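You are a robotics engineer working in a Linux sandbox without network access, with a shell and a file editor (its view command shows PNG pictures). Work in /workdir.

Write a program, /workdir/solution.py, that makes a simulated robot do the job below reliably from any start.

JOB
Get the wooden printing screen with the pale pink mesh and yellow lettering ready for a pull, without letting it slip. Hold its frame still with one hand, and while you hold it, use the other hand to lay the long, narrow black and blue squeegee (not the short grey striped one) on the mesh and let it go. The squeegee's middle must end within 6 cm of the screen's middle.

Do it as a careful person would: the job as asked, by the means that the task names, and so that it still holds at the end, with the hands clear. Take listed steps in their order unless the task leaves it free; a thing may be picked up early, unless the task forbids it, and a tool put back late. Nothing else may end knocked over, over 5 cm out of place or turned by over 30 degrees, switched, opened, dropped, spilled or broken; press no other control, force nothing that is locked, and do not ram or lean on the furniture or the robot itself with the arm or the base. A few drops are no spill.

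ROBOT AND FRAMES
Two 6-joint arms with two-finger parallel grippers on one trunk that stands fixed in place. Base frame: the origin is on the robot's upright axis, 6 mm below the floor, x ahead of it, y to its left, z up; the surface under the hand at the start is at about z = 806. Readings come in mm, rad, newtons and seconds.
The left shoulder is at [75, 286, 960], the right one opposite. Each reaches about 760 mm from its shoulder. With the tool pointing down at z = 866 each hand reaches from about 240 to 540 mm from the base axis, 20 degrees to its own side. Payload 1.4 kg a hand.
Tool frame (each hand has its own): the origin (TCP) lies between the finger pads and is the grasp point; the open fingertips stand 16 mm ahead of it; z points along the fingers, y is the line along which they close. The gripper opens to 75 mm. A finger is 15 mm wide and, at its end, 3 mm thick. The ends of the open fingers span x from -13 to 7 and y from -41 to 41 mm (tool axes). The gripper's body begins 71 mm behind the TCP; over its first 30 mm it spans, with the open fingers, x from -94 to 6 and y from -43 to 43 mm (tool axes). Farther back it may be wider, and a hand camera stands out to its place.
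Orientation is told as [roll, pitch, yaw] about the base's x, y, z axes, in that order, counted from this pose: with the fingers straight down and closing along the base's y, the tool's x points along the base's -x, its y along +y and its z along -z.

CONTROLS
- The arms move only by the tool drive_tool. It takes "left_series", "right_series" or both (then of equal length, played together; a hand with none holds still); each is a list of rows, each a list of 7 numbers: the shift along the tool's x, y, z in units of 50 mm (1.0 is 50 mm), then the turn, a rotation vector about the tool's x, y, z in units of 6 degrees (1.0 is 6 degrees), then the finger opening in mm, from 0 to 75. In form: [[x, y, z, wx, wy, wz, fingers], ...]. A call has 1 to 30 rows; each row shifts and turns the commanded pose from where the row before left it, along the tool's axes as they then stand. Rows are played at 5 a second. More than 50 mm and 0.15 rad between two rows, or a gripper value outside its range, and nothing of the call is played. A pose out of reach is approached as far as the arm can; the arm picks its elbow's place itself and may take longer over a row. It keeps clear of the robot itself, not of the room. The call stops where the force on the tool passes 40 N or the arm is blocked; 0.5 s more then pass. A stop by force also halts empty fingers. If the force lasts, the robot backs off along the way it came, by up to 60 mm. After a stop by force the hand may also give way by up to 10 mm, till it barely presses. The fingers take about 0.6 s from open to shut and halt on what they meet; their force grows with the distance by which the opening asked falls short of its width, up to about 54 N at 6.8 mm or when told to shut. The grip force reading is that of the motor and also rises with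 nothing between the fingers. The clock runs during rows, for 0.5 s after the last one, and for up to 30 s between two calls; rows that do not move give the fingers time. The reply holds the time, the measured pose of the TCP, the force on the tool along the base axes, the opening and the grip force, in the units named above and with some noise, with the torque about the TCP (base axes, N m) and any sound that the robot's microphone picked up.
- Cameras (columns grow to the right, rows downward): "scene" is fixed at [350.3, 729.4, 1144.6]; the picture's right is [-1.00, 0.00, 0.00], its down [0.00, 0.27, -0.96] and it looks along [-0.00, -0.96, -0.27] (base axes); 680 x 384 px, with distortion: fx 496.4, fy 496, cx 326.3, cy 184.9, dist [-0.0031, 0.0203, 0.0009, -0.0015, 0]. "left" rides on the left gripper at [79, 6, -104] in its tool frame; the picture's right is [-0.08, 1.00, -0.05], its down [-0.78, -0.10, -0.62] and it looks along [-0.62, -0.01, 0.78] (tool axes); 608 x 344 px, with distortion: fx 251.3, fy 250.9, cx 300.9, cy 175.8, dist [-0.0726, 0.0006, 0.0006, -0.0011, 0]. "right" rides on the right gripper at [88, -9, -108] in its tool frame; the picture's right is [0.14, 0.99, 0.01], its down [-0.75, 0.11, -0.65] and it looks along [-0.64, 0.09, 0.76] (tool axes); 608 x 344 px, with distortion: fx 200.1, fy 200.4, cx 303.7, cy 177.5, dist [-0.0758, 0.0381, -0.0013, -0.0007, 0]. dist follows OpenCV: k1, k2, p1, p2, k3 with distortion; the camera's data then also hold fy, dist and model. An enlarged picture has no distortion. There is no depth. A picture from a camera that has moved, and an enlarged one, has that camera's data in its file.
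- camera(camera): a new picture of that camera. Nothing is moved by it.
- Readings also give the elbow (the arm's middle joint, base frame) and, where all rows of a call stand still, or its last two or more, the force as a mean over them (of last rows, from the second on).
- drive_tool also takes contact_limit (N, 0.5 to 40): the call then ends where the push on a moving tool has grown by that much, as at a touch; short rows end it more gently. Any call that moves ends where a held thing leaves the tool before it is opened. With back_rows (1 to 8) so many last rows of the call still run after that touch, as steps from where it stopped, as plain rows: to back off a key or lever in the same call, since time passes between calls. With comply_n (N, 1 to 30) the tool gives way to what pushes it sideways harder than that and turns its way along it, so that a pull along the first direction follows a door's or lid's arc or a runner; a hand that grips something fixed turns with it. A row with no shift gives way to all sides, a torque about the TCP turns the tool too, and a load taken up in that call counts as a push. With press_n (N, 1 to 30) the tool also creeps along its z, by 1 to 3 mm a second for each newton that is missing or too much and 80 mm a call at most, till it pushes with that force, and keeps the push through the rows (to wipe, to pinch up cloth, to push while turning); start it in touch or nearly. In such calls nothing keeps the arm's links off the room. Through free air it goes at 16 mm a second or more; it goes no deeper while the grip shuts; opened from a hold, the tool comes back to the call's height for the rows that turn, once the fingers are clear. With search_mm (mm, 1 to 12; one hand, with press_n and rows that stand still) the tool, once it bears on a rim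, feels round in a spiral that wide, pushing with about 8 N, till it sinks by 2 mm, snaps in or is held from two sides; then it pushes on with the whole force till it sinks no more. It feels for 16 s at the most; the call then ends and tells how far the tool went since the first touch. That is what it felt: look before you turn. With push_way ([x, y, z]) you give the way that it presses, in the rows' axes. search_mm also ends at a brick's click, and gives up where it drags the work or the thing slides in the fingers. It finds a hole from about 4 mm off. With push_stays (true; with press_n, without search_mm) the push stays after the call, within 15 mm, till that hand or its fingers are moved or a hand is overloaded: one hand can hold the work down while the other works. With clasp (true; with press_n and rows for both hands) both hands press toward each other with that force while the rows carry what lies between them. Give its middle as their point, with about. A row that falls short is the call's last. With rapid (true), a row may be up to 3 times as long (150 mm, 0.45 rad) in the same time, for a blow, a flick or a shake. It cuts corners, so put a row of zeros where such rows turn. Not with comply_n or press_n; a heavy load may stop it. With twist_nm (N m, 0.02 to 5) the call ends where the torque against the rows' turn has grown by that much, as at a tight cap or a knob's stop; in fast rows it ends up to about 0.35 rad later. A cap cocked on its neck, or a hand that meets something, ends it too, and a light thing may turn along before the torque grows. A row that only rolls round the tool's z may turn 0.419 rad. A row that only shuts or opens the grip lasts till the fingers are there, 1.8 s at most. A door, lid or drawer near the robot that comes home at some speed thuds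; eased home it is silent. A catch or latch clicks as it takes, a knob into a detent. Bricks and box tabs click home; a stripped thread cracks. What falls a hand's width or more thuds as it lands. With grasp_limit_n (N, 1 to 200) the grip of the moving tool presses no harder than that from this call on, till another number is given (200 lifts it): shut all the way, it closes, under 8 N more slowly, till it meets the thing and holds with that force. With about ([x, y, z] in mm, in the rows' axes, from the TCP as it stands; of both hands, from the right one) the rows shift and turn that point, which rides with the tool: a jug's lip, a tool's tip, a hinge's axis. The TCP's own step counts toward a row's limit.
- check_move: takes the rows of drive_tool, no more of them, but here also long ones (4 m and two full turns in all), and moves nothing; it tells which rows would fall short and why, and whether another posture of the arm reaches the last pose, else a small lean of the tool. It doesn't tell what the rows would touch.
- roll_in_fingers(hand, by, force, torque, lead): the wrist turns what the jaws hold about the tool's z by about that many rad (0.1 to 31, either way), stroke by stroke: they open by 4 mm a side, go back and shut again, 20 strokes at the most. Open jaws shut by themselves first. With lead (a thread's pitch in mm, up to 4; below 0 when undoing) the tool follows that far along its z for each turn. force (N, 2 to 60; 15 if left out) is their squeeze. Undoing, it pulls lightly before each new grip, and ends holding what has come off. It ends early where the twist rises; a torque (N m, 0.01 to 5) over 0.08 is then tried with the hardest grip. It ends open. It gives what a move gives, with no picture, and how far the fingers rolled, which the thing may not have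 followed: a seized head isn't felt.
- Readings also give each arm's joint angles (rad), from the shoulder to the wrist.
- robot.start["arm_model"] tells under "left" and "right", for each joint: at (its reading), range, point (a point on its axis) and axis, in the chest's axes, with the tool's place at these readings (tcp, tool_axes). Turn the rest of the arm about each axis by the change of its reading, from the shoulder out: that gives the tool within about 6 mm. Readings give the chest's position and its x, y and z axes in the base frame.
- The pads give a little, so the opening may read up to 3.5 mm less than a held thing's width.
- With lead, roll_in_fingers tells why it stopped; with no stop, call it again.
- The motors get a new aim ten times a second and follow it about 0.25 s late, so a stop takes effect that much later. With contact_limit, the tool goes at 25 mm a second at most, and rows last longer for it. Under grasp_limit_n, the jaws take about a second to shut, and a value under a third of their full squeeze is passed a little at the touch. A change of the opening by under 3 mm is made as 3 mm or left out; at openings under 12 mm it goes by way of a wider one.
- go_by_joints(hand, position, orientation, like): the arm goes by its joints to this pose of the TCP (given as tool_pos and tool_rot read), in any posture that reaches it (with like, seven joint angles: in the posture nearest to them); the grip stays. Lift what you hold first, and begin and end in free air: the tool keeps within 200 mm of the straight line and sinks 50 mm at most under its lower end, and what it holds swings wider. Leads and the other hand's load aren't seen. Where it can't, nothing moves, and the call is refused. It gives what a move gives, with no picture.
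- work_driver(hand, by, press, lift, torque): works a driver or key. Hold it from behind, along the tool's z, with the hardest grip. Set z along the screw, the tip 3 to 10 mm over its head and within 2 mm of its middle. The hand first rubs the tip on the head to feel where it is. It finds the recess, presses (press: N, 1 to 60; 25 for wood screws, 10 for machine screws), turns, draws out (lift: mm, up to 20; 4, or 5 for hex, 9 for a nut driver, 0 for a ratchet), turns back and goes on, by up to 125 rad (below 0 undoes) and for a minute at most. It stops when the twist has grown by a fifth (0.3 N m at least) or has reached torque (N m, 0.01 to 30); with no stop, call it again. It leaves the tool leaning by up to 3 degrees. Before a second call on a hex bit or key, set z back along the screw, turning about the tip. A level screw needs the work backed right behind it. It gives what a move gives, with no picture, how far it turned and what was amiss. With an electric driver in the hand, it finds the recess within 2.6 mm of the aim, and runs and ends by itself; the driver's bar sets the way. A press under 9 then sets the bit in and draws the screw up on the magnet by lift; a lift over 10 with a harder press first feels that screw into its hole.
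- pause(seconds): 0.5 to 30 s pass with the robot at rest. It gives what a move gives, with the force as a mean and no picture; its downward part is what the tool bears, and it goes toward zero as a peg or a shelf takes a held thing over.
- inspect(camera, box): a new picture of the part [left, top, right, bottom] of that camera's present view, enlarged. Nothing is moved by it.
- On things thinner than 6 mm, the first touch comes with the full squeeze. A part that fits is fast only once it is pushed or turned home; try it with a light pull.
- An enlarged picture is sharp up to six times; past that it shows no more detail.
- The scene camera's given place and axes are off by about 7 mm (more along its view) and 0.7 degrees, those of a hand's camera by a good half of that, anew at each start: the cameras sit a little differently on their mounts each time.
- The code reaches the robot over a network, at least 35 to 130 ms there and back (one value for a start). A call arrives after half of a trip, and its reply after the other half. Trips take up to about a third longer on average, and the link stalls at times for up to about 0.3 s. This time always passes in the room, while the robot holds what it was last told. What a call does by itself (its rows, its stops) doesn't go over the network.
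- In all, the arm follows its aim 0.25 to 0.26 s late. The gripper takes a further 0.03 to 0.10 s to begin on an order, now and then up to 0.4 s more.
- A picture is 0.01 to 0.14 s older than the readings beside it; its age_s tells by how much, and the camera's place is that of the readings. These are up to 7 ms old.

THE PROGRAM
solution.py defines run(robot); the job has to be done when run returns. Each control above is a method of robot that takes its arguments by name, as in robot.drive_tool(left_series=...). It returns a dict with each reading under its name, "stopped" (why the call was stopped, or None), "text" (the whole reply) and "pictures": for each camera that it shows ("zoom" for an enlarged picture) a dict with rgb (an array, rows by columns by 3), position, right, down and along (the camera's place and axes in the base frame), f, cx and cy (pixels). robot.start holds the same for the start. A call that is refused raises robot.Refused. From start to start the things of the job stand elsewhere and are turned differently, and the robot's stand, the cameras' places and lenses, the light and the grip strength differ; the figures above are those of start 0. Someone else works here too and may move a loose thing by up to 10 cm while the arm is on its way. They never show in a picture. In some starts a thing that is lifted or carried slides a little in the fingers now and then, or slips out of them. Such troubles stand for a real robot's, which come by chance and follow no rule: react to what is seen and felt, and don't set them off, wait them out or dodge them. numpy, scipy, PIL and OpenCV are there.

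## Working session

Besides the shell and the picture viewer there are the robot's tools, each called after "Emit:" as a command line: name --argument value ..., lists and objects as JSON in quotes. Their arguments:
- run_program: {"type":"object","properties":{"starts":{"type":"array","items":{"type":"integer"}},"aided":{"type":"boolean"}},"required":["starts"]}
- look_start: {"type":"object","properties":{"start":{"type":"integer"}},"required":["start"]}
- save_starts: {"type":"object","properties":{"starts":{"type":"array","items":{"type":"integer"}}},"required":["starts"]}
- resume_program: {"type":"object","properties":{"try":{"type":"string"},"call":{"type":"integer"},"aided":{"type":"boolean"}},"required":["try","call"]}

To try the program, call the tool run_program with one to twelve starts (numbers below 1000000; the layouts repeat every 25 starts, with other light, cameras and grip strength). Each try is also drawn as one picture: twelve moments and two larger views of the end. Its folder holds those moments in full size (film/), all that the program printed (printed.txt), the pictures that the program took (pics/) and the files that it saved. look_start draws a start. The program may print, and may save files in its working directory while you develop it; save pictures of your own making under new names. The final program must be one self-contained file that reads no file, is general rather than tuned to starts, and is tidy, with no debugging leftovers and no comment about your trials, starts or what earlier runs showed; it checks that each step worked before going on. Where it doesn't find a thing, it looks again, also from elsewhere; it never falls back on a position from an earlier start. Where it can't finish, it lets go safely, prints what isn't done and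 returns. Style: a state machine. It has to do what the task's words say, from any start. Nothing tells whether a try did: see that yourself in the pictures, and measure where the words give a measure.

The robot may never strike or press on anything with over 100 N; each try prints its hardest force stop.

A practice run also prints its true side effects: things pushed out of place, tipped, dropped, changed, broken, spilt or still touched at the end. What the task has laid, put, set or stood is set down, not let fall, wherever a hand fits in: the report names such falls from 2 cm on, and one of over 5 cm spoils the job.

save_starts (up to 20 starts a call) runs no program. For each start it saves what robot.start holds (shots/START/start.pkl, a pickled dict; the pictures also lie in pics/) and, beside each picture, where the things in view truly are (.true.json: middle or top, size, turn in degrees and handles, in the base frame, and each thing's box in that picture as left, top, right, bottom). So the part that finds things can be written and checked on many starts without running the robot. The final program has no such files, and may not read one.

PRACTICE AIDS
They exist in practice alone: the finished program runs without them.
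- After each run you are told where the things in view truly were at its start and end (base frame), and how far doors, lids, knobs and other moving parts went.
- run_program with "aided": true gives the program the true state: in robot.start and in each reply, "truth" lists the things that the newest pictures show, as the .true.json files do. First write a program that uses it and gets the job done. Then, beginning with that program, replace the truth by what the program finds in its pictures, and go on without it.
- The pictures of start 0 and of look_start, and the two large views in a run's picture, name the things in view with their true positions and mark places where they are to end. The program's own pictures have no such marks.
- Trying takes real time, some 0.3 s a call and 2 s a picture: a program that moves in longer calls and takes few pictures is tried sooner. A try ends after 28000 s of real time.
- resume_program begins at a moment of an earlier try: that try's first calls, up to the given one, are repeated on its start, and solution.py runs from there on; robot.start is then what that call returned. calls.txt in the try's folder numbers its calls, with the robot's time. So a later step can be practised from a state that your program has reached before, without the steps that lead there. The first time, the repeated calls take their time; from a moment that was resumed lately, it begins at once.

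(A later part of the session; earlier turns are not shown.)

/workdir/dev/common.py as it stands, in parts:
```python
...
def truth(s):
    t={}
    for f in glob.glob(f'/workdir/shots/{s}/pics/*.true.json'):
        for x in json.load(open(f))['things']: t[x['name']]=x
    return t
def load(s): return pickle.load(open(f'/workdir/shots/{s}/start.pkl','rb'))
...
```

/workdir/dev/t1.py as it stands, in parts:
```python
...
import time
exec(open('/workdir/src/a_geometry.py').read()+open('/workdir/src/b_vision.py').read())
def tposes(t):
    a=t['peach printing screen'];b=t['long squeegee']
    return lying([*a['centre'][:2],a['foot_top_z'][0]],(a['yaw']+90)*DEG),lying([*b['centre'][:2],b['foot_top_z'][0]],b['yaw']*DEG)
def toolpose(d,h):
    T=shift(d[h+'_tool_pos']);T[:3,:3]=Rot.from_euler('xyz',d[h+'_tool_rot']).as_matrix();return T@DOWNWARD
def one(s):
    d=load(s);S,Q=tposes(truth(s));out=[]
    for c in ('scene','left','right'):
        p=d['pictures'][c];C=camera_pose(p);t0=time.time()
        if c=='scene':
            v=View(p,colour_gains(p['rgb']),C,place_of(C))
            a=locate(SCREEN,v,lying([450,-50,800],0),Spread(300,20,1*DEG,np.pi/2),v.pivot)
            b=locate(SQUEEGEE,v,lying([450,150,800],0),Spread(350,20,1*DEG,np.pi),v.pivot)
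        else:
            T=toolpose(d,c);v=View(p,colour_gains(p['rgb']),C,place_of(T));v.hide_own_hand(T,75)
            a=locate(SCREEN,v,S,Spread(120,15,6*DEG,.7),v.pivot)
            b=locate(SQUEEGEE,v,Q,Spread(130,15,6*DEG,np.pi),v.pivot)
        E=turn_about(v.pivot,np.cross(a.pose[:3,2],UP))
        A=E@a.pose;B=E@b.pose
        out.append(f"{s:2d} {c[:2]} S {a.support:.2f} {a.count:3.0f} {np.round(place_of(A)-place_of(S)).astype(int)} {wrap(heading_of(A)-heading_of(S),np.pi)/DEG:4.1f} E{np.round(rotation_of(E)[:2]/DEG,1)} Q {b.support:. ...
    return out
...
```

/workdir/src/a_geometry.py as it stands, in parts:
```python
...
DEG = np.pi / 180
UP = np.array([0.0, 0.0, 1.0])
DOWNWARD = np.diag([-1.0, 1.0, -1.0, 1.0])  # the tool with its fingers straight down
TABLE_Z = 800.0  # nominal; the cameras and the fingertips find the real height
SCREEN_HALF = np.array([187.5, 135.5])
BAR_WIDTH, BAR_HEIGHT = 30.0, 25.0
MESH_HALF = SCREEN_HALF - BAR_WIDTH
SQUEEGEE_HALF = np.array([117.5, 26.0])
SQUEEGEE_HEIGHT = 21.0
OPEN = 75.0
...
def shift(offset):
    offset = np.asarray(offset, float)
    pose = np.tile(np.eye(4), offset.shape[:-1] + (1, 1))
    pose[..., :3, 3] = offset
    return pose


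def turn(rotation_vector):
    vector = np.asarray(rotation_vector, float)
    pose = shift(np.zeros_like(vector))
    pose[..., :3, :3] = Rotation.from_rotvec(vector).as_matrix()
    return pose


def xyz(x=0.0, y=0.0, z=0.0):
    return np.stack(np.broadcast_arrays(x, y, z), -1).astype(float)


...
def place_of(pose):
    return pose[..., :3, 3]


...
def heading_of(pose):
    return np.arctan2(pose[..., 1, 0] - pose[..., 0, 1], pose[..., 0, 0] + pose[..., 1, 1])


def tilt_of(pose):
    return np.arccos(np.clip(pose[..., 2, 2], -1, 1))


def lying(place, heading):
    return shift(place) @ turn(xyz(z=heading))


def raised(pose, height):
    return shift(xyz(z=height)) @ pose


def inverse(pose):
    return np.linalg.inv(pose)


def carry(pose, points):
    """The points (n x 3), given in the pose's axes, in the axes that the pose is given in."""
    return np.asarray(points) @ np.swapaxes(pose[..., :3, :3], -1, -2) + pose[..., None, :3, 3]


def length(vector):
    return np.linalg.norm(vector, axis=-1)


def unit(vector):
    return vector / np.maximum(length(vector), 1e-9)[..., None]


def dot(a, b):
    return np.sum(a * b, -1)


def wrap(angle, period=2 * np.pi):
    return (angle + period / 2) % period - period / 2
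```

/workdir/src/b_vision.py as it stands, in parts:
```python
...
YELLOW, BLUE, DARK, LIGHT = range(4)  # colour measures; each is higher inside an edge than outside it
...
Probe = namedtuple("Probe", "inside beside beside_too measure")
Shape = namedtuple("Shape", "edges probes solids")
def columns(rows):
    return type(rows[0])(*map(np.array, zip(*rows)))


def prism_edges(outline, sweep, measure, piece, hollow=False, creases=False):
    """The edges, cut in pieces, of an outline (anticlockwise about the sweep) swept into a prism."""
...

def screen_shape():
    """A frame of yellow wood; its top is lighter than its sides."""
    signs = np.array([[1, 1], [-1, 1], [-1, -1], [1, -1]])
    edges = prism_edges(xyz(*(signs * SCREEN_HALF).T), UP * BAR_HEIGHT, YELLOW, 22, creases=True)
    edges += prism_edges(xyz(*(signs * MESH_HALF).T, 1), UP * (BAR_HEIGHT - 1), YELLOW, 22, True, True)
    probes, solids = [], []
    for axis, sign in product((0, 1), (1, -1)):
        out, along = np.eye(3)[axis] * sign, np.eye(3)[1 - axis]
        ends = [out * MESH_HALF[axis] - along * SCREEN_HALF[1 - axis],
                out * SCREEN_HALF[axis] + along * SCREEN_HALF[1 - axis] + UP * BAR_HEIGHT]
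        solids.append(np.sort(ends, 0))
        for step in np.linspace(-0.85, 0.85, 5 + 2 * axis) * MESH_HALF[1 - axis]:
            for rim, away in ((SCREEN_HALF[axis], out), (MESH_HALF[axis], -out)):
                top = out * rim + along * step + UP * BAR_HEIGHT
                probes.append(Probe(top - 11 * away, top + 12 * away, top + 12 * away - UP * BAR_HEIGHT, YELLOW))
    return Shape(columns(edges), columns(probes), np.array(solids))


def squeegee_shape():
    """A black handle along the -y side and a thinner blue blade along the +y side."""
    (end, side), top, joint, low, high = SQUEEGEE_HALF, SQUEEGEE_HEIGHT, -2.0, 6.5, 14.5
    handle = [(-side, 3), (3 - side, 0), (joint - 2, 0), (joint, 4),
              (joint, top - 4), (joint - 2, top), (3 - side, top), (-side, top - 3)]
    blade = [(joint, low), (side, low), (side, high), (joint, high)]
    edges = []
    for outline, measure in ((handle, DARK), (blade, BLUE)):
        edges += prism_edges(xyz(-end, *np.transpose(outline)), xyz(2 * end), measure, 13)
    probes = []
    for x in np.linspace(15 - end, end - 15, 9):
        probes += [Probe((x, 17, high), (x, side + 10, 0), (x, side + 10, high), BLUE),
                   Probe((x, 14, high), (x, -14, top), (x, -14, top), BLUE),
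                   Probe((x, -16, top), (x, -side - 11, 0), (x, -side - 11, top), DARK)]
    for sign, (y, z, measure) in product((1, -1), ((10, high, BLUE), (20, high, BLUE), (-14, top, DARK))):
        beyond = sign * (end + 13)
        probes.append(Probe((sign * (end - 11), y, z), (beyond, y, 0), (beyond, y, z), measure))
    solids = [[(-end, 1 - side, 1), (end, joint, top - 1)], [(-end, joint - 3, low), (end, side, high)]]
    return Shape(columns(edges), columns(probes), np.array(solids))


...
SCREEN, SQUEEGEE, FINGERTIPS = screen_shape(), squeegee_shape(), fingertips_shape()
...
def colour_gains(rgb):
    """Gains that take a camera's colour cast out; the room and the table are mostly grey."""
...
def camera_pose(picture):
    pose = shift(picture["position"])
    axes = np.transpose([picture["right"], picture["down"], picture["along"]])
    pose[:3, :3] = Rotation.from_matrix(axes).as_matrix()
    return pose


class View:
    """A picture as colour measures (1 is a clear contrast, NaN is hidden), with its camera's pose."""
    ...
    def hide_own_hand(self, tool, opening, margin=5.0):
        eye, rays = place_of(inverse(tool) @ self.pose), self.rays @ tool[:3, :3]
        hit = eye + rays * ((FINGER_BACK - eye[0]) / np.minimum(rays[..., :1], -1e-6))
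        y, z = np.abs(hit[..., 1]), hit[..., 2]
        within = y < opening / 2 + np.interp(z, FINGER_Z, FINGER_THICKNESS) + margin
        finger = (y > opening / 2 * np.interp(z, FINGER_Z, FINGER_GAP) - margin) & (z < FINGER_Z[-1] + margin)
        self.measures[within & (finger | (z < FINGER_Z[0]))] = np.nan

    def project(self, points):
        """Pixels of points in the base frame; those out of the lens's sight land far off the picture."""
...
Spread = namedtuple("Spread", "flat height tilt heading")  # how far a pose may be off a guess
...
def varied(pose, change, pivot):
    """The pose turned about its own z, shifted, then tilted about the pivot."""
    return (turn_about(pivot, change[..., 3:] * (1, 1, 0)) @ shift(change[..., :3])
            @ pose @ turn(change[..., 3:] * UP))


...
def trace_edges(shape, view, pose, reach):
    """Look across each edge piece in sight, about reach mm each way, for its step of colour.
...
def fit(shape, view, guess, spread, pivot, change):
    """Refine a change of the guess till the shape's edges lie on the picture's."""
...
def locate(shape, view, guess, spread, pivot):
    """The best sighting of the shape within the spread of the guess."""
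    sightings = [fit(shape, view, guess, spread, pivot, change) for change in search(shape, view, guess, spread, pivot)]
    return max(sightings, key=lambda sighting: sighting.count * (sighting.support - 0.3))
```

View /workdir/dev/o.jpg

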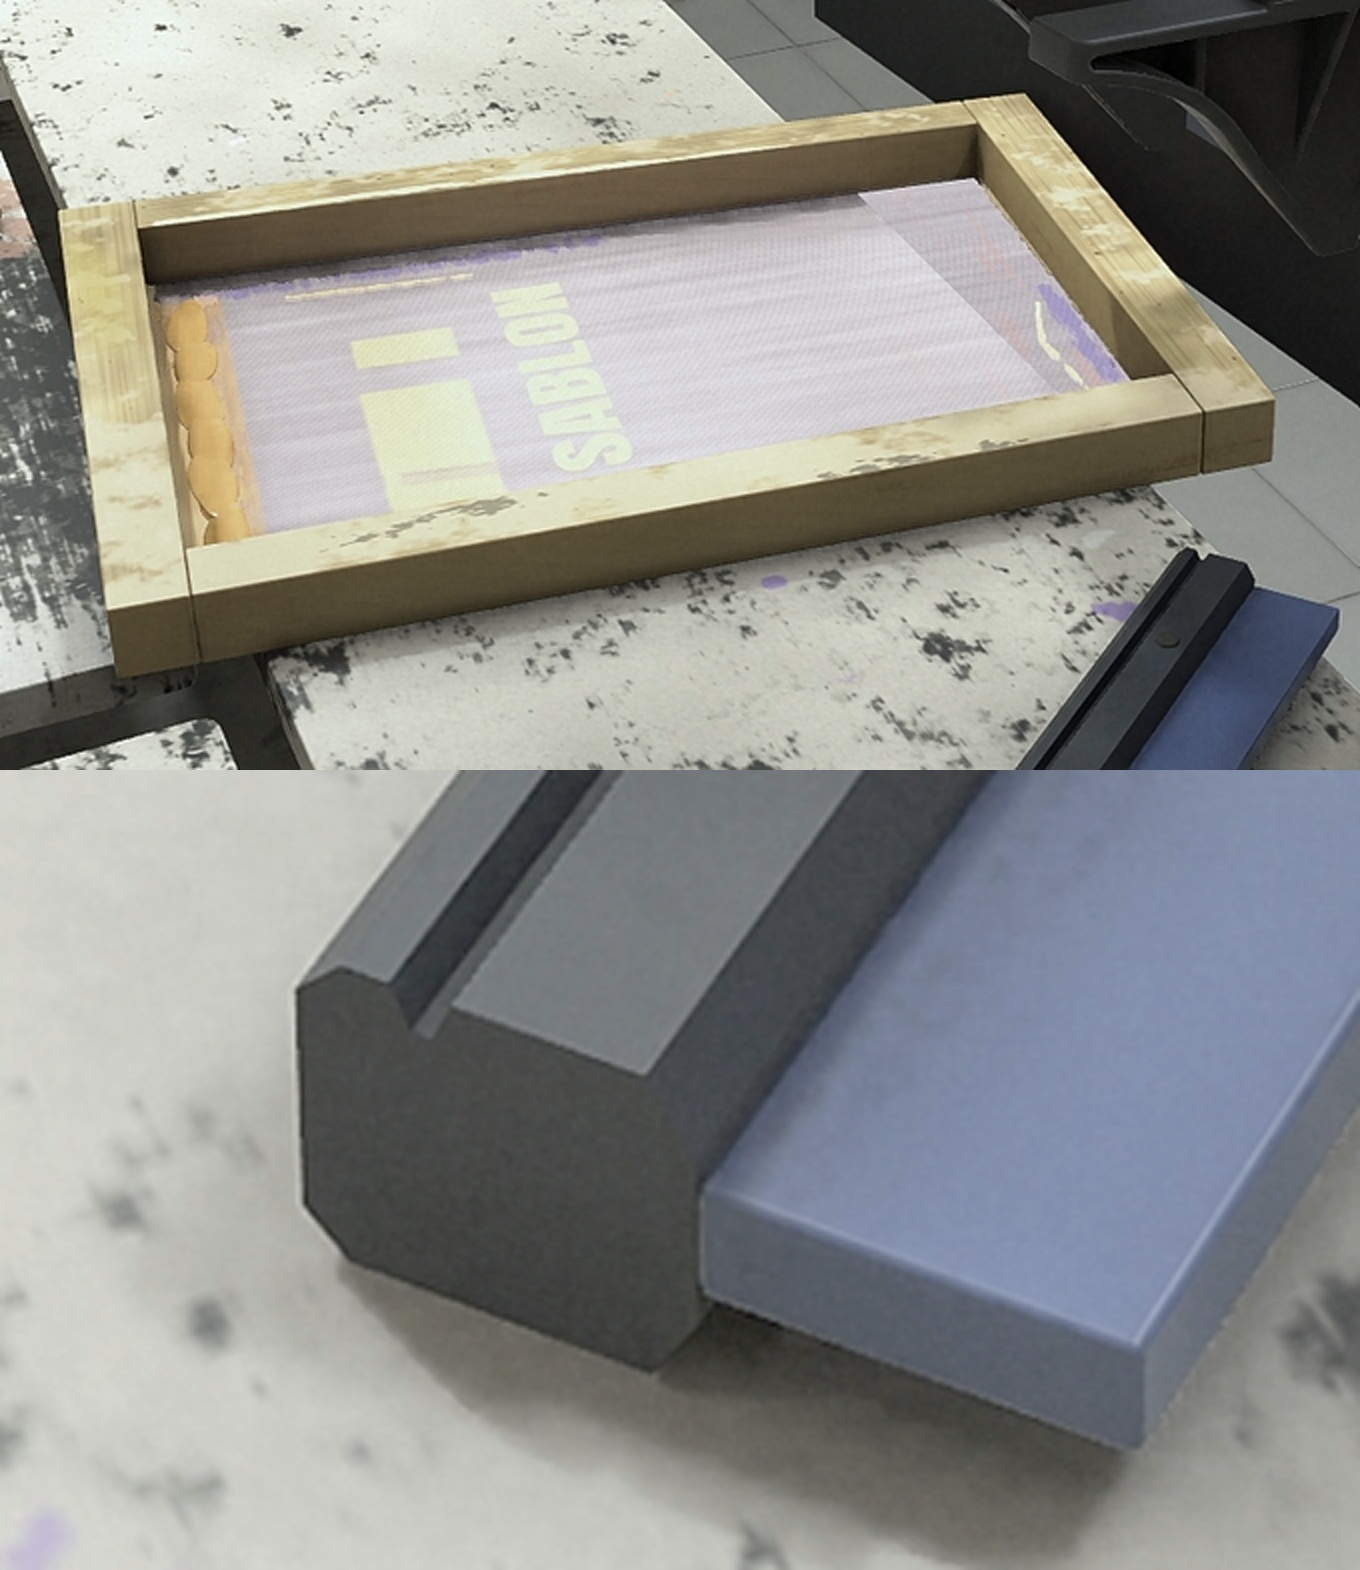

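```bash
cd /workdir/dev; export OMP_NUM_THREADS=1 OPENBLAS_NUM_THREADS=1; cat > t3.py <<'E'
from t1 import *
def rd(f):
    p=json.load(open(f+'.json'));p['rgb']=cv2.imread(f+'.png')[...,::-1].copy();return p
S,Q=tposes(truth(5))
def back(p,T,uv,ax,val):
    C=inverse(T)@camera_pose(p);uv=np.array(uv,float)
    d=np.c_[(uv-[p['cx'],p['cy']])/p['f'],np.ones(len(uv))]@C[:3,:3].T
    return C[:3,3]+d*((val-C[ax,3])/d[:,ax])[:,None]
p=rd('../runs/003_start5/pics/003_zoom')
print(back(p,S,np.array([[108,611],[1274,401],[1024,93],[60,211],[188,596],[1202,412],[964,102],[133,201],[186,549],[1171,375],[977,124],[139,230]])/2,2,25))
print(back(p,S,np.array([[118,678],[1271,461],[976,178],[156,287]])/2,2,0))
p=rd('../runs/003_start5/pics/002_zoom')
uv=(np.array([[297,988],[342,966],[388,980],[452,1008],[647,1074],[702,1188],[703,1294],[703,1325],[655,1372],[350,1258],[303,1204],[1141,1345],[1140,1450]])-[0,770])/4+[60,150]
print(back(p,Q,uv,0,117.5))
p=rd('../runs/003_start5/pics/001_zoom')
uv=np.array([[544,85],[333,495],[490,68],[272,467]])*[680/800,385/560]
print(back(p,Q,uv,2,14.5))
E
python3 t3.py
```

```text
[[ 186.68  128.08   25.  ]
 [-184.39  123.72   25.  ]
 [-186.21 -133.07   25.  ]
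 [ 191.05 -144.32   25.  ]
 [ 163.96  127.5    25.  ]
 [-159.17  122.87   25.  ]
 [-160.24 -132.3    25.  ]
 [ 164.65 -144.45   25.  ]
 [ 162.72  101.99   25.  ]
 [-158.45   97.4    25.  ]
 [-158.68 -110.74   25.  ]
 [ 163.9  -119.17   25.  ]]
[[ 187.01  126.34    0.  ]
 [-185.76  121.12    0.  ]
 [-158.99 -112.85    0.  ]
 [ 160.85 -120.34    0.  ]]
[[117.5  -25.66  25.53]
 [117.5  -22.72  28.39]
 [117.5  -19.8   28.64]
 [117.5  -15.78  28.35]
 [117.5   -3.62  28.88]
 [117.5   -0.31  22.1 ]
 [117.5   -0.35  14.35]
 [117.5   -0.38  12.05]
 [117.5   -3.45   7.18]
 [117.5  -22.83   6.86]
 [117.5  -25.77   9.57]
 [117.5   26.39  22.79]
 [117.5   26.37  15.19]]
[[-126.57   19.12   14.5 ]
 [ 110.55   23.07   14.5 ]
 [-125.59   -8.43   14.5 ]
 [ 110.78   -2.58   14.5 ]]
```

```bash
cd /workdir; python3 - <<'E'
import re
a=open('src/a_geometry.py').read()
a=a.replace('''SCREEN_HALF = np.array([187.5, 135.5])
BAR_WIDTH, BAR_HEIGHT = 30.0, 25.0
MESH_HALF = SCREEN_HALF - BAR_WIDTH
''','''# The frame's corners, anticlockwise. It is a little wider at the end where the bead of ink lies.
FRAME_OUTER = np.array([[186.0, 135.5], [-186.0, 129.0], [-186.0, -129.0], [187.5, -135.5]])
FRAME_INNER = np.array([[162.0, 109.5], [-160.0, 103.5], [-160.0, -105.0], [162.0, -110.5]])
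BAR_HEIGHT = 25.0
''').replace('SQUEEGEE_HEIGHT = 21.0','SQUEEGEE_HEIGHT = 21.5')
open('src/a_geometry.py','w').write(a)
b=open('src/b_vision.py').read()
i=b.index('def screen_shape');j=b.index('def squeegee_shape')
b=b[:i]+'''def sides(corners):
    """Each side of an anticlockwise outline on the table: its start, its end and its outward normal."""
    starts = xyz(*corners.T)
    ends = np.roll(starts, -1, 0)
    return starts, ends, unit(np.cross(ends - starts, UP))


def screen_shape():
    """A frame of yellow wood, lighter on top than at its sides, round a pink mesh with ink and a yellow print."""
    top = UP * BAR_HEIGHT
    edges = prism_edges(xyz(*FRAME_OUTER.T), top, YELLOW, 22, creases=True)
    edges += prism_edges(xyz(*FRAME_INNER.T, 1), top - UP, YELLOW, 22, hollow=True, creases=True)
    probes = []
    for corners, sign in ((FRAME_OUTER, 1), (FRAME_INNER, -1)):
        for start, end, out in zip(*sides(corners)):
            away = sign * out
            for share in np.linspace(0.12, 0.88, int(length(end - start) / 60) + 1):
                foot = start + share * (end - start)
                probes += [Probe(foot + top - 10 * away, foot + top + 12 * away, foot + 12 * away, YELLOW),
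                           Probe(foot + top - 10 * away, foot + 0.6 * top, foot + 0.3 * top, LIGHT)]
    probes += [Probe((150, y, 3), (122, y, 1), (122, y, 1), YELLOW) for y in (-60, 0, 60)]
    probes += [Probe((78, y, 1), (-78, y, 1), (-78, -y, 1), YELLOW) for y in (20, 50)]
    bars = np.stack([*sides(FRAME_OUTER)[:2], *sides(FRAME_INNER)[:2]], 1)
    bars = np.sort(bars, 1)
    solids = np.stack([bars[:, 1], bars[:, 2] + top], 1)
    return Shape(columns(edges), columns(probes), solids)


'''+b[j:]
b=b.replace('SQUEEGEE_HEIGHT, -2.0, 6.5, 14.5','SQUEEGEE_HEIGHT, -0.5, 7.0, 15.0').replace('''(joint - 2, 0), (joint, 4),
              (joint, top - 4), (joint - 2, top)''','''(joint - 3, 0), (joint, 5),
              (joint, top - 5), (joint - 3, top)''').replace('(end, joint, top - 1)]','(end, joint - 1, top - 1)]')
open('src/b_vision.py','w').write(b)
E
cd dev; sed -i 's/Spread(300,20,1\*DEG,np.pi\/2)/Spread(300,20,1*DEG,np.pi)/' t1.py; cat > t4.py <<'E'
from t1 import *
import t1
G=vars(t1)
views=[]
for s in range(35):
    d=load(s);S,Q=tposes(truth(s))
    for c in ('scene','right','left'):
        p=d['pictures'][c];C=camera_pose(p)
        if c=='scene': v=View(p,colour_gains(p['rgb']),C,place_of(C));sp=Spread(25,20,1.5*DEG,.05)
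        else:
            T=toolpose(d,c);v=View(p,colour_gains(p['rgb']),C,place_of(T));v.hide_own_hand(T,75);sp=Spread(40,20,6*DEG,.12)
        a=locate(SCREEN,v,S,sp,v.pivot);v.rays=None;v.rgb=None
        views.append([v,a.pose,S,c,a.support])
print(np.array([x[4] for x in views]))
views=[x for x in views if x[4]>.7]
for it in range(4):
    sh=screen_shape();O,I=G['FRAME_OUTER'],G['FRAME_INNER']
    st=np.vstack([sides(O)[0],sides(I)[0]]);en=np.vstack([sides(O)[1],sides(I)[1]]);no=np.vstack([sides(O)[2],sides(I)[2]])
    H=np.zeros((18,18));g=np.zeros(18);sup=[]
    for x in views:
        v=x[0];a=fit(sh,v,x[1],Spread(30,30,4*DEG,.1),v.pivot,np.zeros(6));x[1]=a.pose;sup.append(a.support)
        m,f,ac,cl=trace_edges(sh,v,a.pose,3)
        res=lambda T,m:dot(f-v.project(carry(T,m)),ac)
        r=res(a.pose,m);n=np.array([.1]*3+[1e-3]*3)
        Jp=np.array([(r-res(varied(a.pose,np.eye(6)[k]*n[k],v.pivot),m))/n[k] for k in range(6)]).T
        k=np.abs(dot(m[:,None]-st,no)).argmin(1);t=dot(m-st[k],(en-st)[k])/length((en-st)[k])**2
        dn=(r-res(a.pose,m+.1*no[k]))/.1;dz=(r-res(a.pose,m+.1*UP))/.1
        Js=np.zeros((len(m),18));i=np.arange(len(m));Js[i,2*k]=dn*(1-t);Js[i,2*k+1]=dn*t
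        Js[:,16]=dz*(m[:,2]<.5);Js[:,17]=dz*(abs(m[:,2]-1)<.1)
        w=cl/(1+(r/1)**2)*(abs(Jp).max(1)<5000)
        A=(Jp.T*w)@Jp+1e-6*np.eye(6);B=(Jp.T*w)@Js
        H+=(Js.T*w)@Js-B.T@np.linalg.solve(A,B);g+=(Js.T*w)@r-B.T@np.linalg.solve(A,(Jp.T*w)@r)
    dl=np.linalg.solve(H+2*np.eye(18),g)
    s2=st+no*dl[0:16:2,None];e2=en+no*dl[1:16:2,None];n2=unit(np.cross(e2-s2,UP))[:,:2];c2=dot(n2,s2[:,:2])
    new=np.array([np.linalg.solve(n2[[k,k//4*4+(k-1)%4]],c2[[k,k//4*4+(k-1)%4]]) for k in range(8)])
    G['FRAME_OUTER'],G['FRAME_INNER']=new[:4],new[4:]
    print(np.mean(sup),dl[16:],new.round(1).tolist())
e=np.array([[*place_of(inverse(x[2])@x[1]),wrap(heading_of(x[1])-heading_of(x[2]))/DEG,length(place_of(x[1])-place_of(x[0].pose))/length(place_of(x[2])-place_of(x[0].pose))*100] for x in views if x[3]=='scene']);print(e.mean(0),e.std(0))
E
export OMP_NUM_THREADS=1 OPENBLAS_NUM_THREADS=1; time python3 t4.py
```

```text
[0.89 0.77 0.91 0.81 0.76 0.79 0.88 0.88 0.86 0.91 0.82 0.74 0.84 0.81 0.72 0.92 0.81 0.91 0.88 0.84 0.97 0.85 0.89 0.81 0.84 0.88 0.79 0.91 0.84 0.81 0.79 0.9  0.9
 0.96 0.91 0.9  0.91 0.86 0.86 0.92 0.84 0.94 0.89 0.82 0.93 0.93 0.86 0.78 0.92 0.87 0.97 0.92 0.89 0.79 0.89 0.81 0.77 0.94 0.76 0.59 0.96 0.9  0.92 0.92 0.98 0.87
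 0.86 0.92 0.87 0.92 0.91 0.77 0.84 0.86 0.81 0.82 0.79 0.94 0.89 0.77 0.73 0.85 0.89 0.8  0.86 0.8  0.74 0.87 0.84 0.71 0.96 0.77 0.91 0.89 0.94 0.92 0.89 0.91 0.83
 0.9  0.81 0.82 0.91 0.81 0.81]
0.8616295294495605 [1.2  0.23] [[185.8, 135.8], [-187.0, 128.6], [-185.9, -127.4], [190.1, -136.4], [161.5, 109.5], [-160.7, 102.5], [-159.1, -105.7], [163.4, -111.6]]
0.8736148808939728 [1.16 0.15] [[185.8, 135.7], [-187.6, 128.3], [-186.2, -127.0], [191.0, -137.1], [161.3, 109.2], [-161.3, 102.2], [-159.2, -105.9], [164.0, -112.4]]
0.8751473022744647 [1.11 0.12] [[186.1, 135.9], [-187.8, 128.6], [-186.4, -126.9], [191.7, -137.5], [161.5, 109.2], [-161.5, 102.4], [-159.2, -105.9], [164.6, -112.8]]
0.875503088576224 [1.08 0.1 ] [[186.5, 135.9], [-187.8, 129.0], [-186.7, -126.6], [192.0, -137.8], [161.8, 109.2], [-161.6, 102.8], [-159.4, -105.6], [164.9, -113.1]]
[ -1.13   2.44  -5.62  -0.87 101.14] [11.36 10.02  7.79  0.57  0.83]
real	2m34.433s
user	2m31.980s
sys	0m17.214s
```

```bash
cd /workdir; python3 - <<'E'
import re
a=open('src/a_geometry.py').read()
a=re.sub(r'FRAME_OUTER = .*','FRAME_OUTER = np.array([[186.0, 135.5], [-184.5, 134.0], [-187.0, -119.0], [187.0, -135.5]])',a)
a=re.sub(r'FRAME_INNER = .*','FRAME_INNER = np.array([[161.0, 109.5], [-159.0, 108.0], [-160.0, -98.5], [161.0, -110.5]])',a)
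open('src/a_geometry.py','w').write(a)
b=open('src/b_vision.py').read()
b=b.replace("prism_edges(xyz(*FRAME_OUTER.T), top, YELLOW","prism_edges(xyz(*FRAME_OUTER.T, 1), top - UP, YELLOW")
open('src/b_vision.py','w').write(b)
E
cat > src/c_plan.py <<'E'
# ---------------------------------------------------------------- what the arms can reach

PINCH = np.array([-3.0, 0.0, 6.0])  # where the fingertips bear on a low thing, in tool axes
TIP_CORNERS = np.array([[6.0, 0.0, 16.0], [-9.0, 0.0, 16.0]])
LOOK_HEIGHT, HOVER_HEIGHT, CARRY_HEIGHT = 110.0, 42.0, 45.0  # over the pose of a grip or of laying down

Posture = namedtuple("Posture", "shoulder elbow knuckle wrist outward slack")


class Arm:
    """An arm's links: a turning base, three joints in one upright plane, then a sideways joint and a roll."""

    # Balls round the fingers and the gripper's body (tool axes), then the radii of all of the arm's balls.
    HAND_BALLS = np.array([[0, 36, 2], [0, -36, 2], [-16, 42, -35], [-16, -42, -35], [-30, 35, -68],
                           [-30, -35, -68], [-60, 0, -88], [-44, 0, -125], [-44, 0, -165]], float)
    RADII = np.array([14, 14, 26, 26, 40, 40, 42, 36, 36] + [22, 14] + [40, 44, 42, 42, 46, 52, 46], float)
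    CAMERA_BALL = len(HAND_BALLS)

    def __init__(self, model, chest, camera_place):
        points, axes = np.array(model["point"]) + chest, np.array(model["axis"])
        tool = shift(np.array(model["tcp"]) + chest)
        tool[:3, :3] = np.transpose(model["tool_axes"])
        wrist = points[5] + axes[5] * dot(points[6] - points[5], axes[5])
        self.base = xyz(*points[0, :2], points[1, 2])
        self.shoulder_offset = length(points[1] - self.base)
        self.upper, self.fore = length(points[3] - points[1]), length(points[4] - points[3])
        self.link = length(wrist - points[4])
        self.wrist = carry(inverse(tool), [wrist])
        self.camera_place = camera_place
        bend = np.arccos(dot(unit(points[4] - points[3]), unit(wrist - points[4])))
        self.bend_range = np.array(model["range"][4]) + bend - model["at"][4]
        self.roll_limit = min(np.abs(model["range"][6]))

    def posture(self, tool):
        """The joints' places for tool poses. Slack is the room left to the limits, in mm or half degrees."""
        wrist, way = carry(tool, self.wrist)[..., 0, :], tool[..., :3, 2]
        radial = unit((wrist - self.base) * (1, 1, 0))
        sideways = np.cross(UP, radial)
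        link = unit(way - sideways * dot(way, sideways)[..., None])
        shoulder, knuckle = self.base + self.shoulder_offset * radial, wrist - self.link * link
        span, line = length(knuckle - shoulder), unit(knuckle - shoulder)
        along = (span ** 2 + self.upper ** 2 - self.fore ** 2) / (2 * span)
        above = np.sqrt(np.maximum(self.upper ** 2 - along ** 2, 0))
        elbow = shoulder + line * along[..., None] + np.cross(line, sideways) * above[..., None]
        fore, outward = unit(knuckle - elbow), np.cross(link, sideways)
        bend = np.arctan2(dot(np.cross(fore, link), sideways), dot(fore, link))
        roll = np.arccos(np.clip(-dot(tool[..., :3, 0], outward), -1, 1))
        angles = np.min([self.bend_range[1] - bend, bend - self.bend_range[0], self.roll_limit - roll], 0)
        slack = np.min([self.upper + self.fore - 6 - span, span - 150, angles / (0.5 * DEG)], 0)
        return Posture(shoulder, elbow, knuckle, wrist, outward, slack)

    def slack(self, tool, height=0.0):
        """The slack both at the tool poses and that much higher."""
        return np.minimum(self.posture(tool).slack, self.posture(raised(tool, height)).slack)

    def balls(self, tool):
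        """The centres of balls, of RADII, that cover the hand, its camera and the arm."""
        joints = self.posture(tool)
        hand = np.vstack([self.HAND_BALLS, self.camera_place, self.camera_place * (0.45, 1, 1.05)])
        links = [joints.wrist + 60 * joints.outward]
        links += [joints.knuckle + share * (joints.elbow - joints.knuckle) for share in np.linspace(0, 1, 5)]
        links += [(joints.elbow + joints.shoulder) / 2]
        return np.concatenate([carry(tool, hand), np.stack(links, -2)], -2)

    def within_reach(self, tool):
        """The pose, drawn toward the shoulder as far as it takes to reach it."""
        inward = unit((self.base - self.posture(tool).wrist) * (1, 1, 0))
        options = shift(np.arange(0, 200, 4.0)[:, None] * inward) @ tool
        return options[np.argmax(np.minimum(self.posture(options).slack, 10))]


def gap_between(balls, other_balls):
    apart = length(balls[..., :, None, :] - other_balls[..., None, :, :])
    return (apart - Arm.RADII[:, None] - Arm.RADII).min((-1, -2))


def gap_to_trunk(balls):
    """The gap to the beam that bears the arms."""
    beyond = np.maximum(balls[..., ::2] - (135, 870), 0)
    return (length(beyond) - Arm.RADII).min(-1)


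def depth_within(corners, points):
    """How far inside an outline on the table each point is; below 0 outside it."""
    starts, _, outward = sides(corners)
    return (dot(starts, outward) - points @ outward.T).min(-1)


def gap_to_bars(screen, points):
    """How far each point is from the frame's bars, seen from above."""
    local = carry(inverse(screen), points)
    return np.maximum(depth_within(FRAME_INNER, local), -depth_within(FRAME_OUTER, local))


def shortfall(value, least, comfortable):
    """A cost that is 0 for a comfortable value, 4 for the least that will do, and UNUSABLE below that."""
    return 4 * (np.maximum(comfortable - value, 0) / (comfortable - least)) ** 2 + UNUSABLE * (value < least)


# ---------------------------------------------------------------- choosing the grips and the place

UNUSABLE = 1e4


def grid(*choices):
    return np.array(list(product(*choices)), float).T


def grip_on(along, flip, lean, tip_height):
    """The tool's pose, in a long thing's own axes, for a grip across it that leans along it."""
    axes = turn(xyz(z=flip * np.pi)) @ turn(xyz(y=-lean)) @ DOWNWARD @ shift(-PINCH)
    lowest = carry(axes, TIP_CORNERS)[..., 2].min(-1)
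    return shift(xyz(along, 0, tip_height - lowest)) @ axes


def frame_holds(arm, screen):
    """Grips across the frame's bars, in the screen's axes, and their costs."""
    holds, costs = [], []
    for start, end, _ in zip(*sides((FRAME_OUTER + FRAME_INNER) / 2)):
        along, flip, lean = grid(np.arange(55, length(end - start) - 52, 28), (0, 1), np.array([0, 12, 24]) * DEG)
        holds.append(lying(start, np.arctan2(*(end - start)[1::-1])) @ grip_on(along, flip, lean, 8.0))
        costs.append((lean / (22 * DEG)) ** 2)
    holds, costs = np.concatenate(holds), np.concatenate(costs)
    facing_the_middle = dot(holds[:, :3, 0], unit(place_of(holds)))
    tools = screen @ holds
    costs += 1 - facing_the_middle + shortfall(arm.slack(tools, HOVER_HEIGHT), 16, 40)
    return holds, costs + shortfall(gap_to_trunk(arm.balls(tools)), 15, 50)


def squeegee_grips(arm, squeegee, screen):
    """Grips across the squeegee where it lies, in its axes, and their costs."""
    along, flip, lean = grid(np.arange(-60, 61, 15), (0, 1), np.array([-15, 0, 12, 22, 32]) * DEG)
    grips = grip_on(along, flip, lean, 1.5)
    tools = squeegee @ grips
    fingers = carry(tools, xyz(*grid((-20, 6), (-44, 44)), 5))
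    crowding = np.maximum(12 - gap_to_bars(screen, fingers).min(-1), 0)
    costs = (along / 20) ** 2 + ((lean - 6 * DEG) / (20 * DEG)) ** 2 + (crowding / 4) ** 2
    costs += shortfall(arm.slack(tools, HOVER_HEIGHT), 4, 36)
    return grips, costs + shortfall(gap_to_trunk(arm.balls(tools)), 15, 50)


def room_on_mesh(spot):
    """The gap from the squeegee to the frame, for its pose in the screen's axes."""
    corners = xyz(*(grid((1, -1), (1, -1)).T * SQUEEGEE_HALF).T)
    return depth_within(FRAME_INNER, carry(spot, corners)).min(-1)


def mesh_spots(arm, screen):
    """Poses to let the squeegee go in, in the screen's axes, and their costs: best in the middle and flat."""
    nearer = np.arctan2(*carry(inverse(screen), [arm.base])[0, 1::-1])
    offsets = [(0, 0)] + list(product((14, 28, 40), nearer + np.array([-70, -35, 0, 35, 70]) * DEG))
    index, flip, skew, roll = grid(range(len(offsets)), (0, 1), np.arange(-36, 37, 9) * DEG, np.arange(-20, 21, 5) * DEG)
    offset, way = np.array(offsets)[index.astype(int)].T
    middle = xyz(offset * np.cos(way), offset * np.sin(way), 1 + SQUEEGEE_HALF[1] * np.abs(np.sin(roll)))
    spots = lying(middle, skew + flip * np.pi) @ turn(xyz(roll))
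    costs = (offset / 18) ** 2 + (roll / (4.5 * DEG)) ** 2 + (skew / (60 * DEG)) ** 2
    costs += shortfall(room_on_mesh(spots), 12, 36)
    return spots[costs < UNUSABLE], costs[costs < UNUSABLE]


def cheapest(costs, count):
    """The indices, per axis, of the cheapest usable entries."""
    order = np.argsort(costs, axis=None)[:count]
    return np.unravel_index(order[costs.flat[order] < UNUSABLE], costs.shape)


Plan = namedtuple("Plan", "hold grip spot cost")


def best_plan(screen, holder, holds, layer, grips, spots):
    """The cheapest hold, grip and spot that go together, or None. Each kind comes as (poses, costs)."""
    (holds, hold_costs), (grips, grip_costs), (spots, spot_costs) = holds, grips, spots
    tools = screen @ spots[:, None] @ grips
    costs = spot_costs[:, None] + grip_costs + 2 * shortfall(layer.slack(tools, CARRY_HEIGHT), 0, 30)
    spot, grip = cheapest(costs, 400)
    hold, = cheapest(hold_costs, 40)
    if not len(spot) or not len(hold):
        return None
    laying = [layer.balls(raised(tools[spot, grip], height)) for height in (0, CARRY_HEIGHT)]
    gaps = np.array([gap_between(np.array(laying), holding).min(0) for holding in holder.balls(screen @ holds[hold])])
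    totals = hold_costs[hold, None] + costs[spot, grip] + shortfall(gaps, 12, 70)
    i, j = np.unravel_index(np.argmin(totals), totals.shape)
    return Plan(holds[hold[i]], grips[grip[j]], spots[spot[j]], totals[i, j]) if totals[i, j] < UNUSABLE else None


E
cat > dev/t5.py <<'E'
from t1 import *
exec(open('/workdir/src/c_plan.py').read())
for s in range(25):
    d=load(s);S,Q=tposes(truth(s));t0=time.time()
    L,R=[Arm(d['arm_model'][h],np.array(d['chest position']),place_of(inverse(toolpose(d,h))@camera_pose(d['pictures'][h]))) for h in ('left','right')]
    if s==0: print(vars(L),L.posture(toolpose(d,'left')),d['left_elbow'])
    p=best_plan(S,R,frame_holds(R,S),L,squeegee_grips(L,Q,S),mesh_spots(L,S))
    if p is None: print(s,None);continue
    T=S@p.spot@p.grip;H=S@p.hold
    hd=lambda T:heading_of(T@DOWNWARD)/DEG
    print(f"{s:2d} c{p.cost:5.1f} hold {place_of(p.hold)[:2].round()} {place_of(H)[:2].round()} h{hd(H):.0f} l{tilt_of(H@DOWNWARD)/DEG:.0f}| grip s{carry(p.grip,[PINCH])[0,0]:.0f} l{tilt_of(p.grip@DOWNWARD)/DEG:.0f} h{hd(Q@p.grip):.0f}->{hd(T):.0f}| off {length(place_of(p.spot)[:2]):.0f} skew {wrap(heading_of(p.spot),np.pi)/DEG:.0f} roll {tilt_of(p.spot)/DEG:.0f} room {room_on_mesh(p.spot):.0f} slack {L.slack(T,45):.0f} gap {gap_between(L.balls(T),R.balls(H)):.0f} t{time.time()-t0:.1f}")
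E
cd dev; python3 t5.py
```

```text
{'base': array([ 59.8, 300. , 959.9]), 'shoulder_offset': np.float64(20.02123872291621), 'upper': np.float64(264.01806756356666), 'fore': np.float64(252.31910351774795), 'link': np.float64(73.93875039956097), 'wrist': array([[ -44.02,    0.07, -166.29]]), 'camera_place': array([  78.84,    7.93, -103.44]), 'bend_range': array([-1.3 ,  1.78]), 'roll_limit': np.float64(2.05949)} Posture(shoulder=array([ 74.45, 286.36, 959.9 ]), elbow=array([ 123.75,  240.46, 1215.18]), knuckle=array([ 308.21,   68.73, 1227.39]), wrist=array([ 308.42,   68.54, 1153.45]), outward=array([ 0.73, -0.68,  0.  ]), slack=np.float64(18.449147570557678)) [124.1, 240.2, 1215.0]
 0 c  3.6 hold [ 102. -120.] [ 466. -261.] h-8 l0| grip s0 l22 h-35->-24| off 14 skew -18 roll 0 room 33 slack 30 gap 55 t1.0
 1 c  5.2 hold [-18. 122.] [ 476. -258.] h-6 l0| grip s-15 l32 h47->-33| off 14 skew -27 roll 0 room 31 slack 30 gap 45 t0.8
 2 c  1.8 hold [-172.   69.] [ 442. -234.] h40 l0| grip s0 l22 h99->-41| off 0 skew 9 roll 0 room 39 slack 79 gap 49 t0.7
 3 c 23.9 hold [122. 122.] [ 434. -352.] h26 l0| grip s45 l32 h-88->3| off 14 skew -27 roll 15 room 19 slack 15 gap 42 t0.7
 4 c  3.7 hold [-102.  121.] [ 472. -295.] h-12 l0| grip s0 l32 h27->-30| off 0 skew -18 roll 0 room 40 slack 33 gap 59 t0.8
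 5 c  3.9 hold [174. -65.] [ 536. -259.] h-102 l0| grip s0 l32 h33->-39| off 0 skew -27 roll 0 room 31 slack 41 gap 79 t0.7
 6 c  8.8 hold [-122. -111.] [ 509. -350.] h72 l0| grip s-30 l32 h-54->-80| off 14 skew 27 roll 5 room 29 slack 15 gap 86 t0.8
 7 c  1.9 hold [123. 122.] [ 293. -167.] h3 l12| grip s0 l12 h103->3| off 14 skew 0 roll 0 room 36 slack 35 gap 52 t0.8
 8 c  5.3 hold [-46. 122.] [ 485. -280.] h-18 l0| grip s15 l32 h20->-36| off 14 skew -18 roll 0 room 35 slack 20 gap 64 t0.8
 9 c  1.7 hold [174. -71.] [ 270. -262.] h8 l0| grip s0 l22 h6->-73| off 0 skew 9 roll 0 room 39 slack 98 gap 51 t0.7
10 c  3.6 hold [-172.   69.] [ 384. -337.] h4 l0| grip s-15 l32 h43->-68| off 14 skew 18 roll 0 room 35 slack 29 gap 81 t0.7
11 c 17.1 hold [-173.  -43.] [ 405. -239.] h-63 l0| grip s30 l32 h2->3| off 14 skew -27 roll 10 room 19 slack 11 gap 44 t0.7
12 c  2.4 hold [-172.   69.] [ 354. -326.] h5 l0| grip s0 l32 h5->-76| off 0 skew 9 roll 0 room 39 slack 32 gap 66 t0.8
13 c  3.9 hold [ 102. -120.] [ 468. -301.] h-11 l0| grip s0 l32 h-16->-36| off 0 skew -27 roll 0 room 31 slack 31 gap 61 t0.7
14 c  3.9 hold [ 102. -120.] [ 484. -266.] h-13 l0| grip s15 l22 h-3->-29| off 14 skew -18 roll 0 room 34 slack 34 gap 61 t0.7
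15 c 19.8 hold [174. -71.] [ 382. -452.] h7 l0| grip s-60 l32 h64->-65| off 28 skew 18 roll 0 room 15 slack 12 gap 143 t0.6
16 c 18.5 hold [ -10. -115.] [ 467. -288.] h-30 l0| grip s60 l32 h72->-46| off 28 skew -18 roll 0 room 23 slack 12 gap 74 t0.7
17 c 20.9 hold [ 108. -120.] [ 396. -348.] h96 l0| grip s-60 l32 h-2->-65| off 28 skew 18 roll 5 room 16 slack 11 gap 56 t0.5
18 c  5.5 hold [-18. 122.] [ 477. -269.] h-4 l0| grip s-15 l32 h26->-31| off 14 skew -27 roll 0 room 30 slack 24 gap 46 t0.7
19 c 17.5 hold [ 39. 122.] [ 522. -266.] h2 l12| grip s-60 l32 h-83->-24| off 14 skew -27 roll 5 room 30 slack 13 gap 42 t0.7
20 c 14.7 hold [ -11. -115.] [ 512. -279.] h13 l12| grip s45 l32 h-33->-11| off 14 skew -27 roll 5 room 19 slack 15 gap 45 t0.7
21 c 11.6 hold [174. -73.] [ 541. -332.] h25 l24| grip s-45 l32 h26->-47| off 14 skew 18 roll 0 room 27 slack 16 gap 120 t0.7
22 c 26.4 hold [-173.  -43.] [ 410. -274.] h-62 l0| grip s-45 l32 h-41->5| off 14 skew -27 roll 15 room 19 slack 9 gap 48 t0.4
23 c  6.3 hold [174. -71.] [ 413. -365.] h8 l0| grip s30 l32 h-85->-64| off 14 skew 18 roll 0 room 28 slack 22 gap 103 t0.7
24 c  4.6 hold [122. 122.] [ 282. -268.] h5 l0| grip s0 l22 h-96->-12| off 14 skew -18 roll 5 room 33 slack 30 gap 32 t0.7
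```

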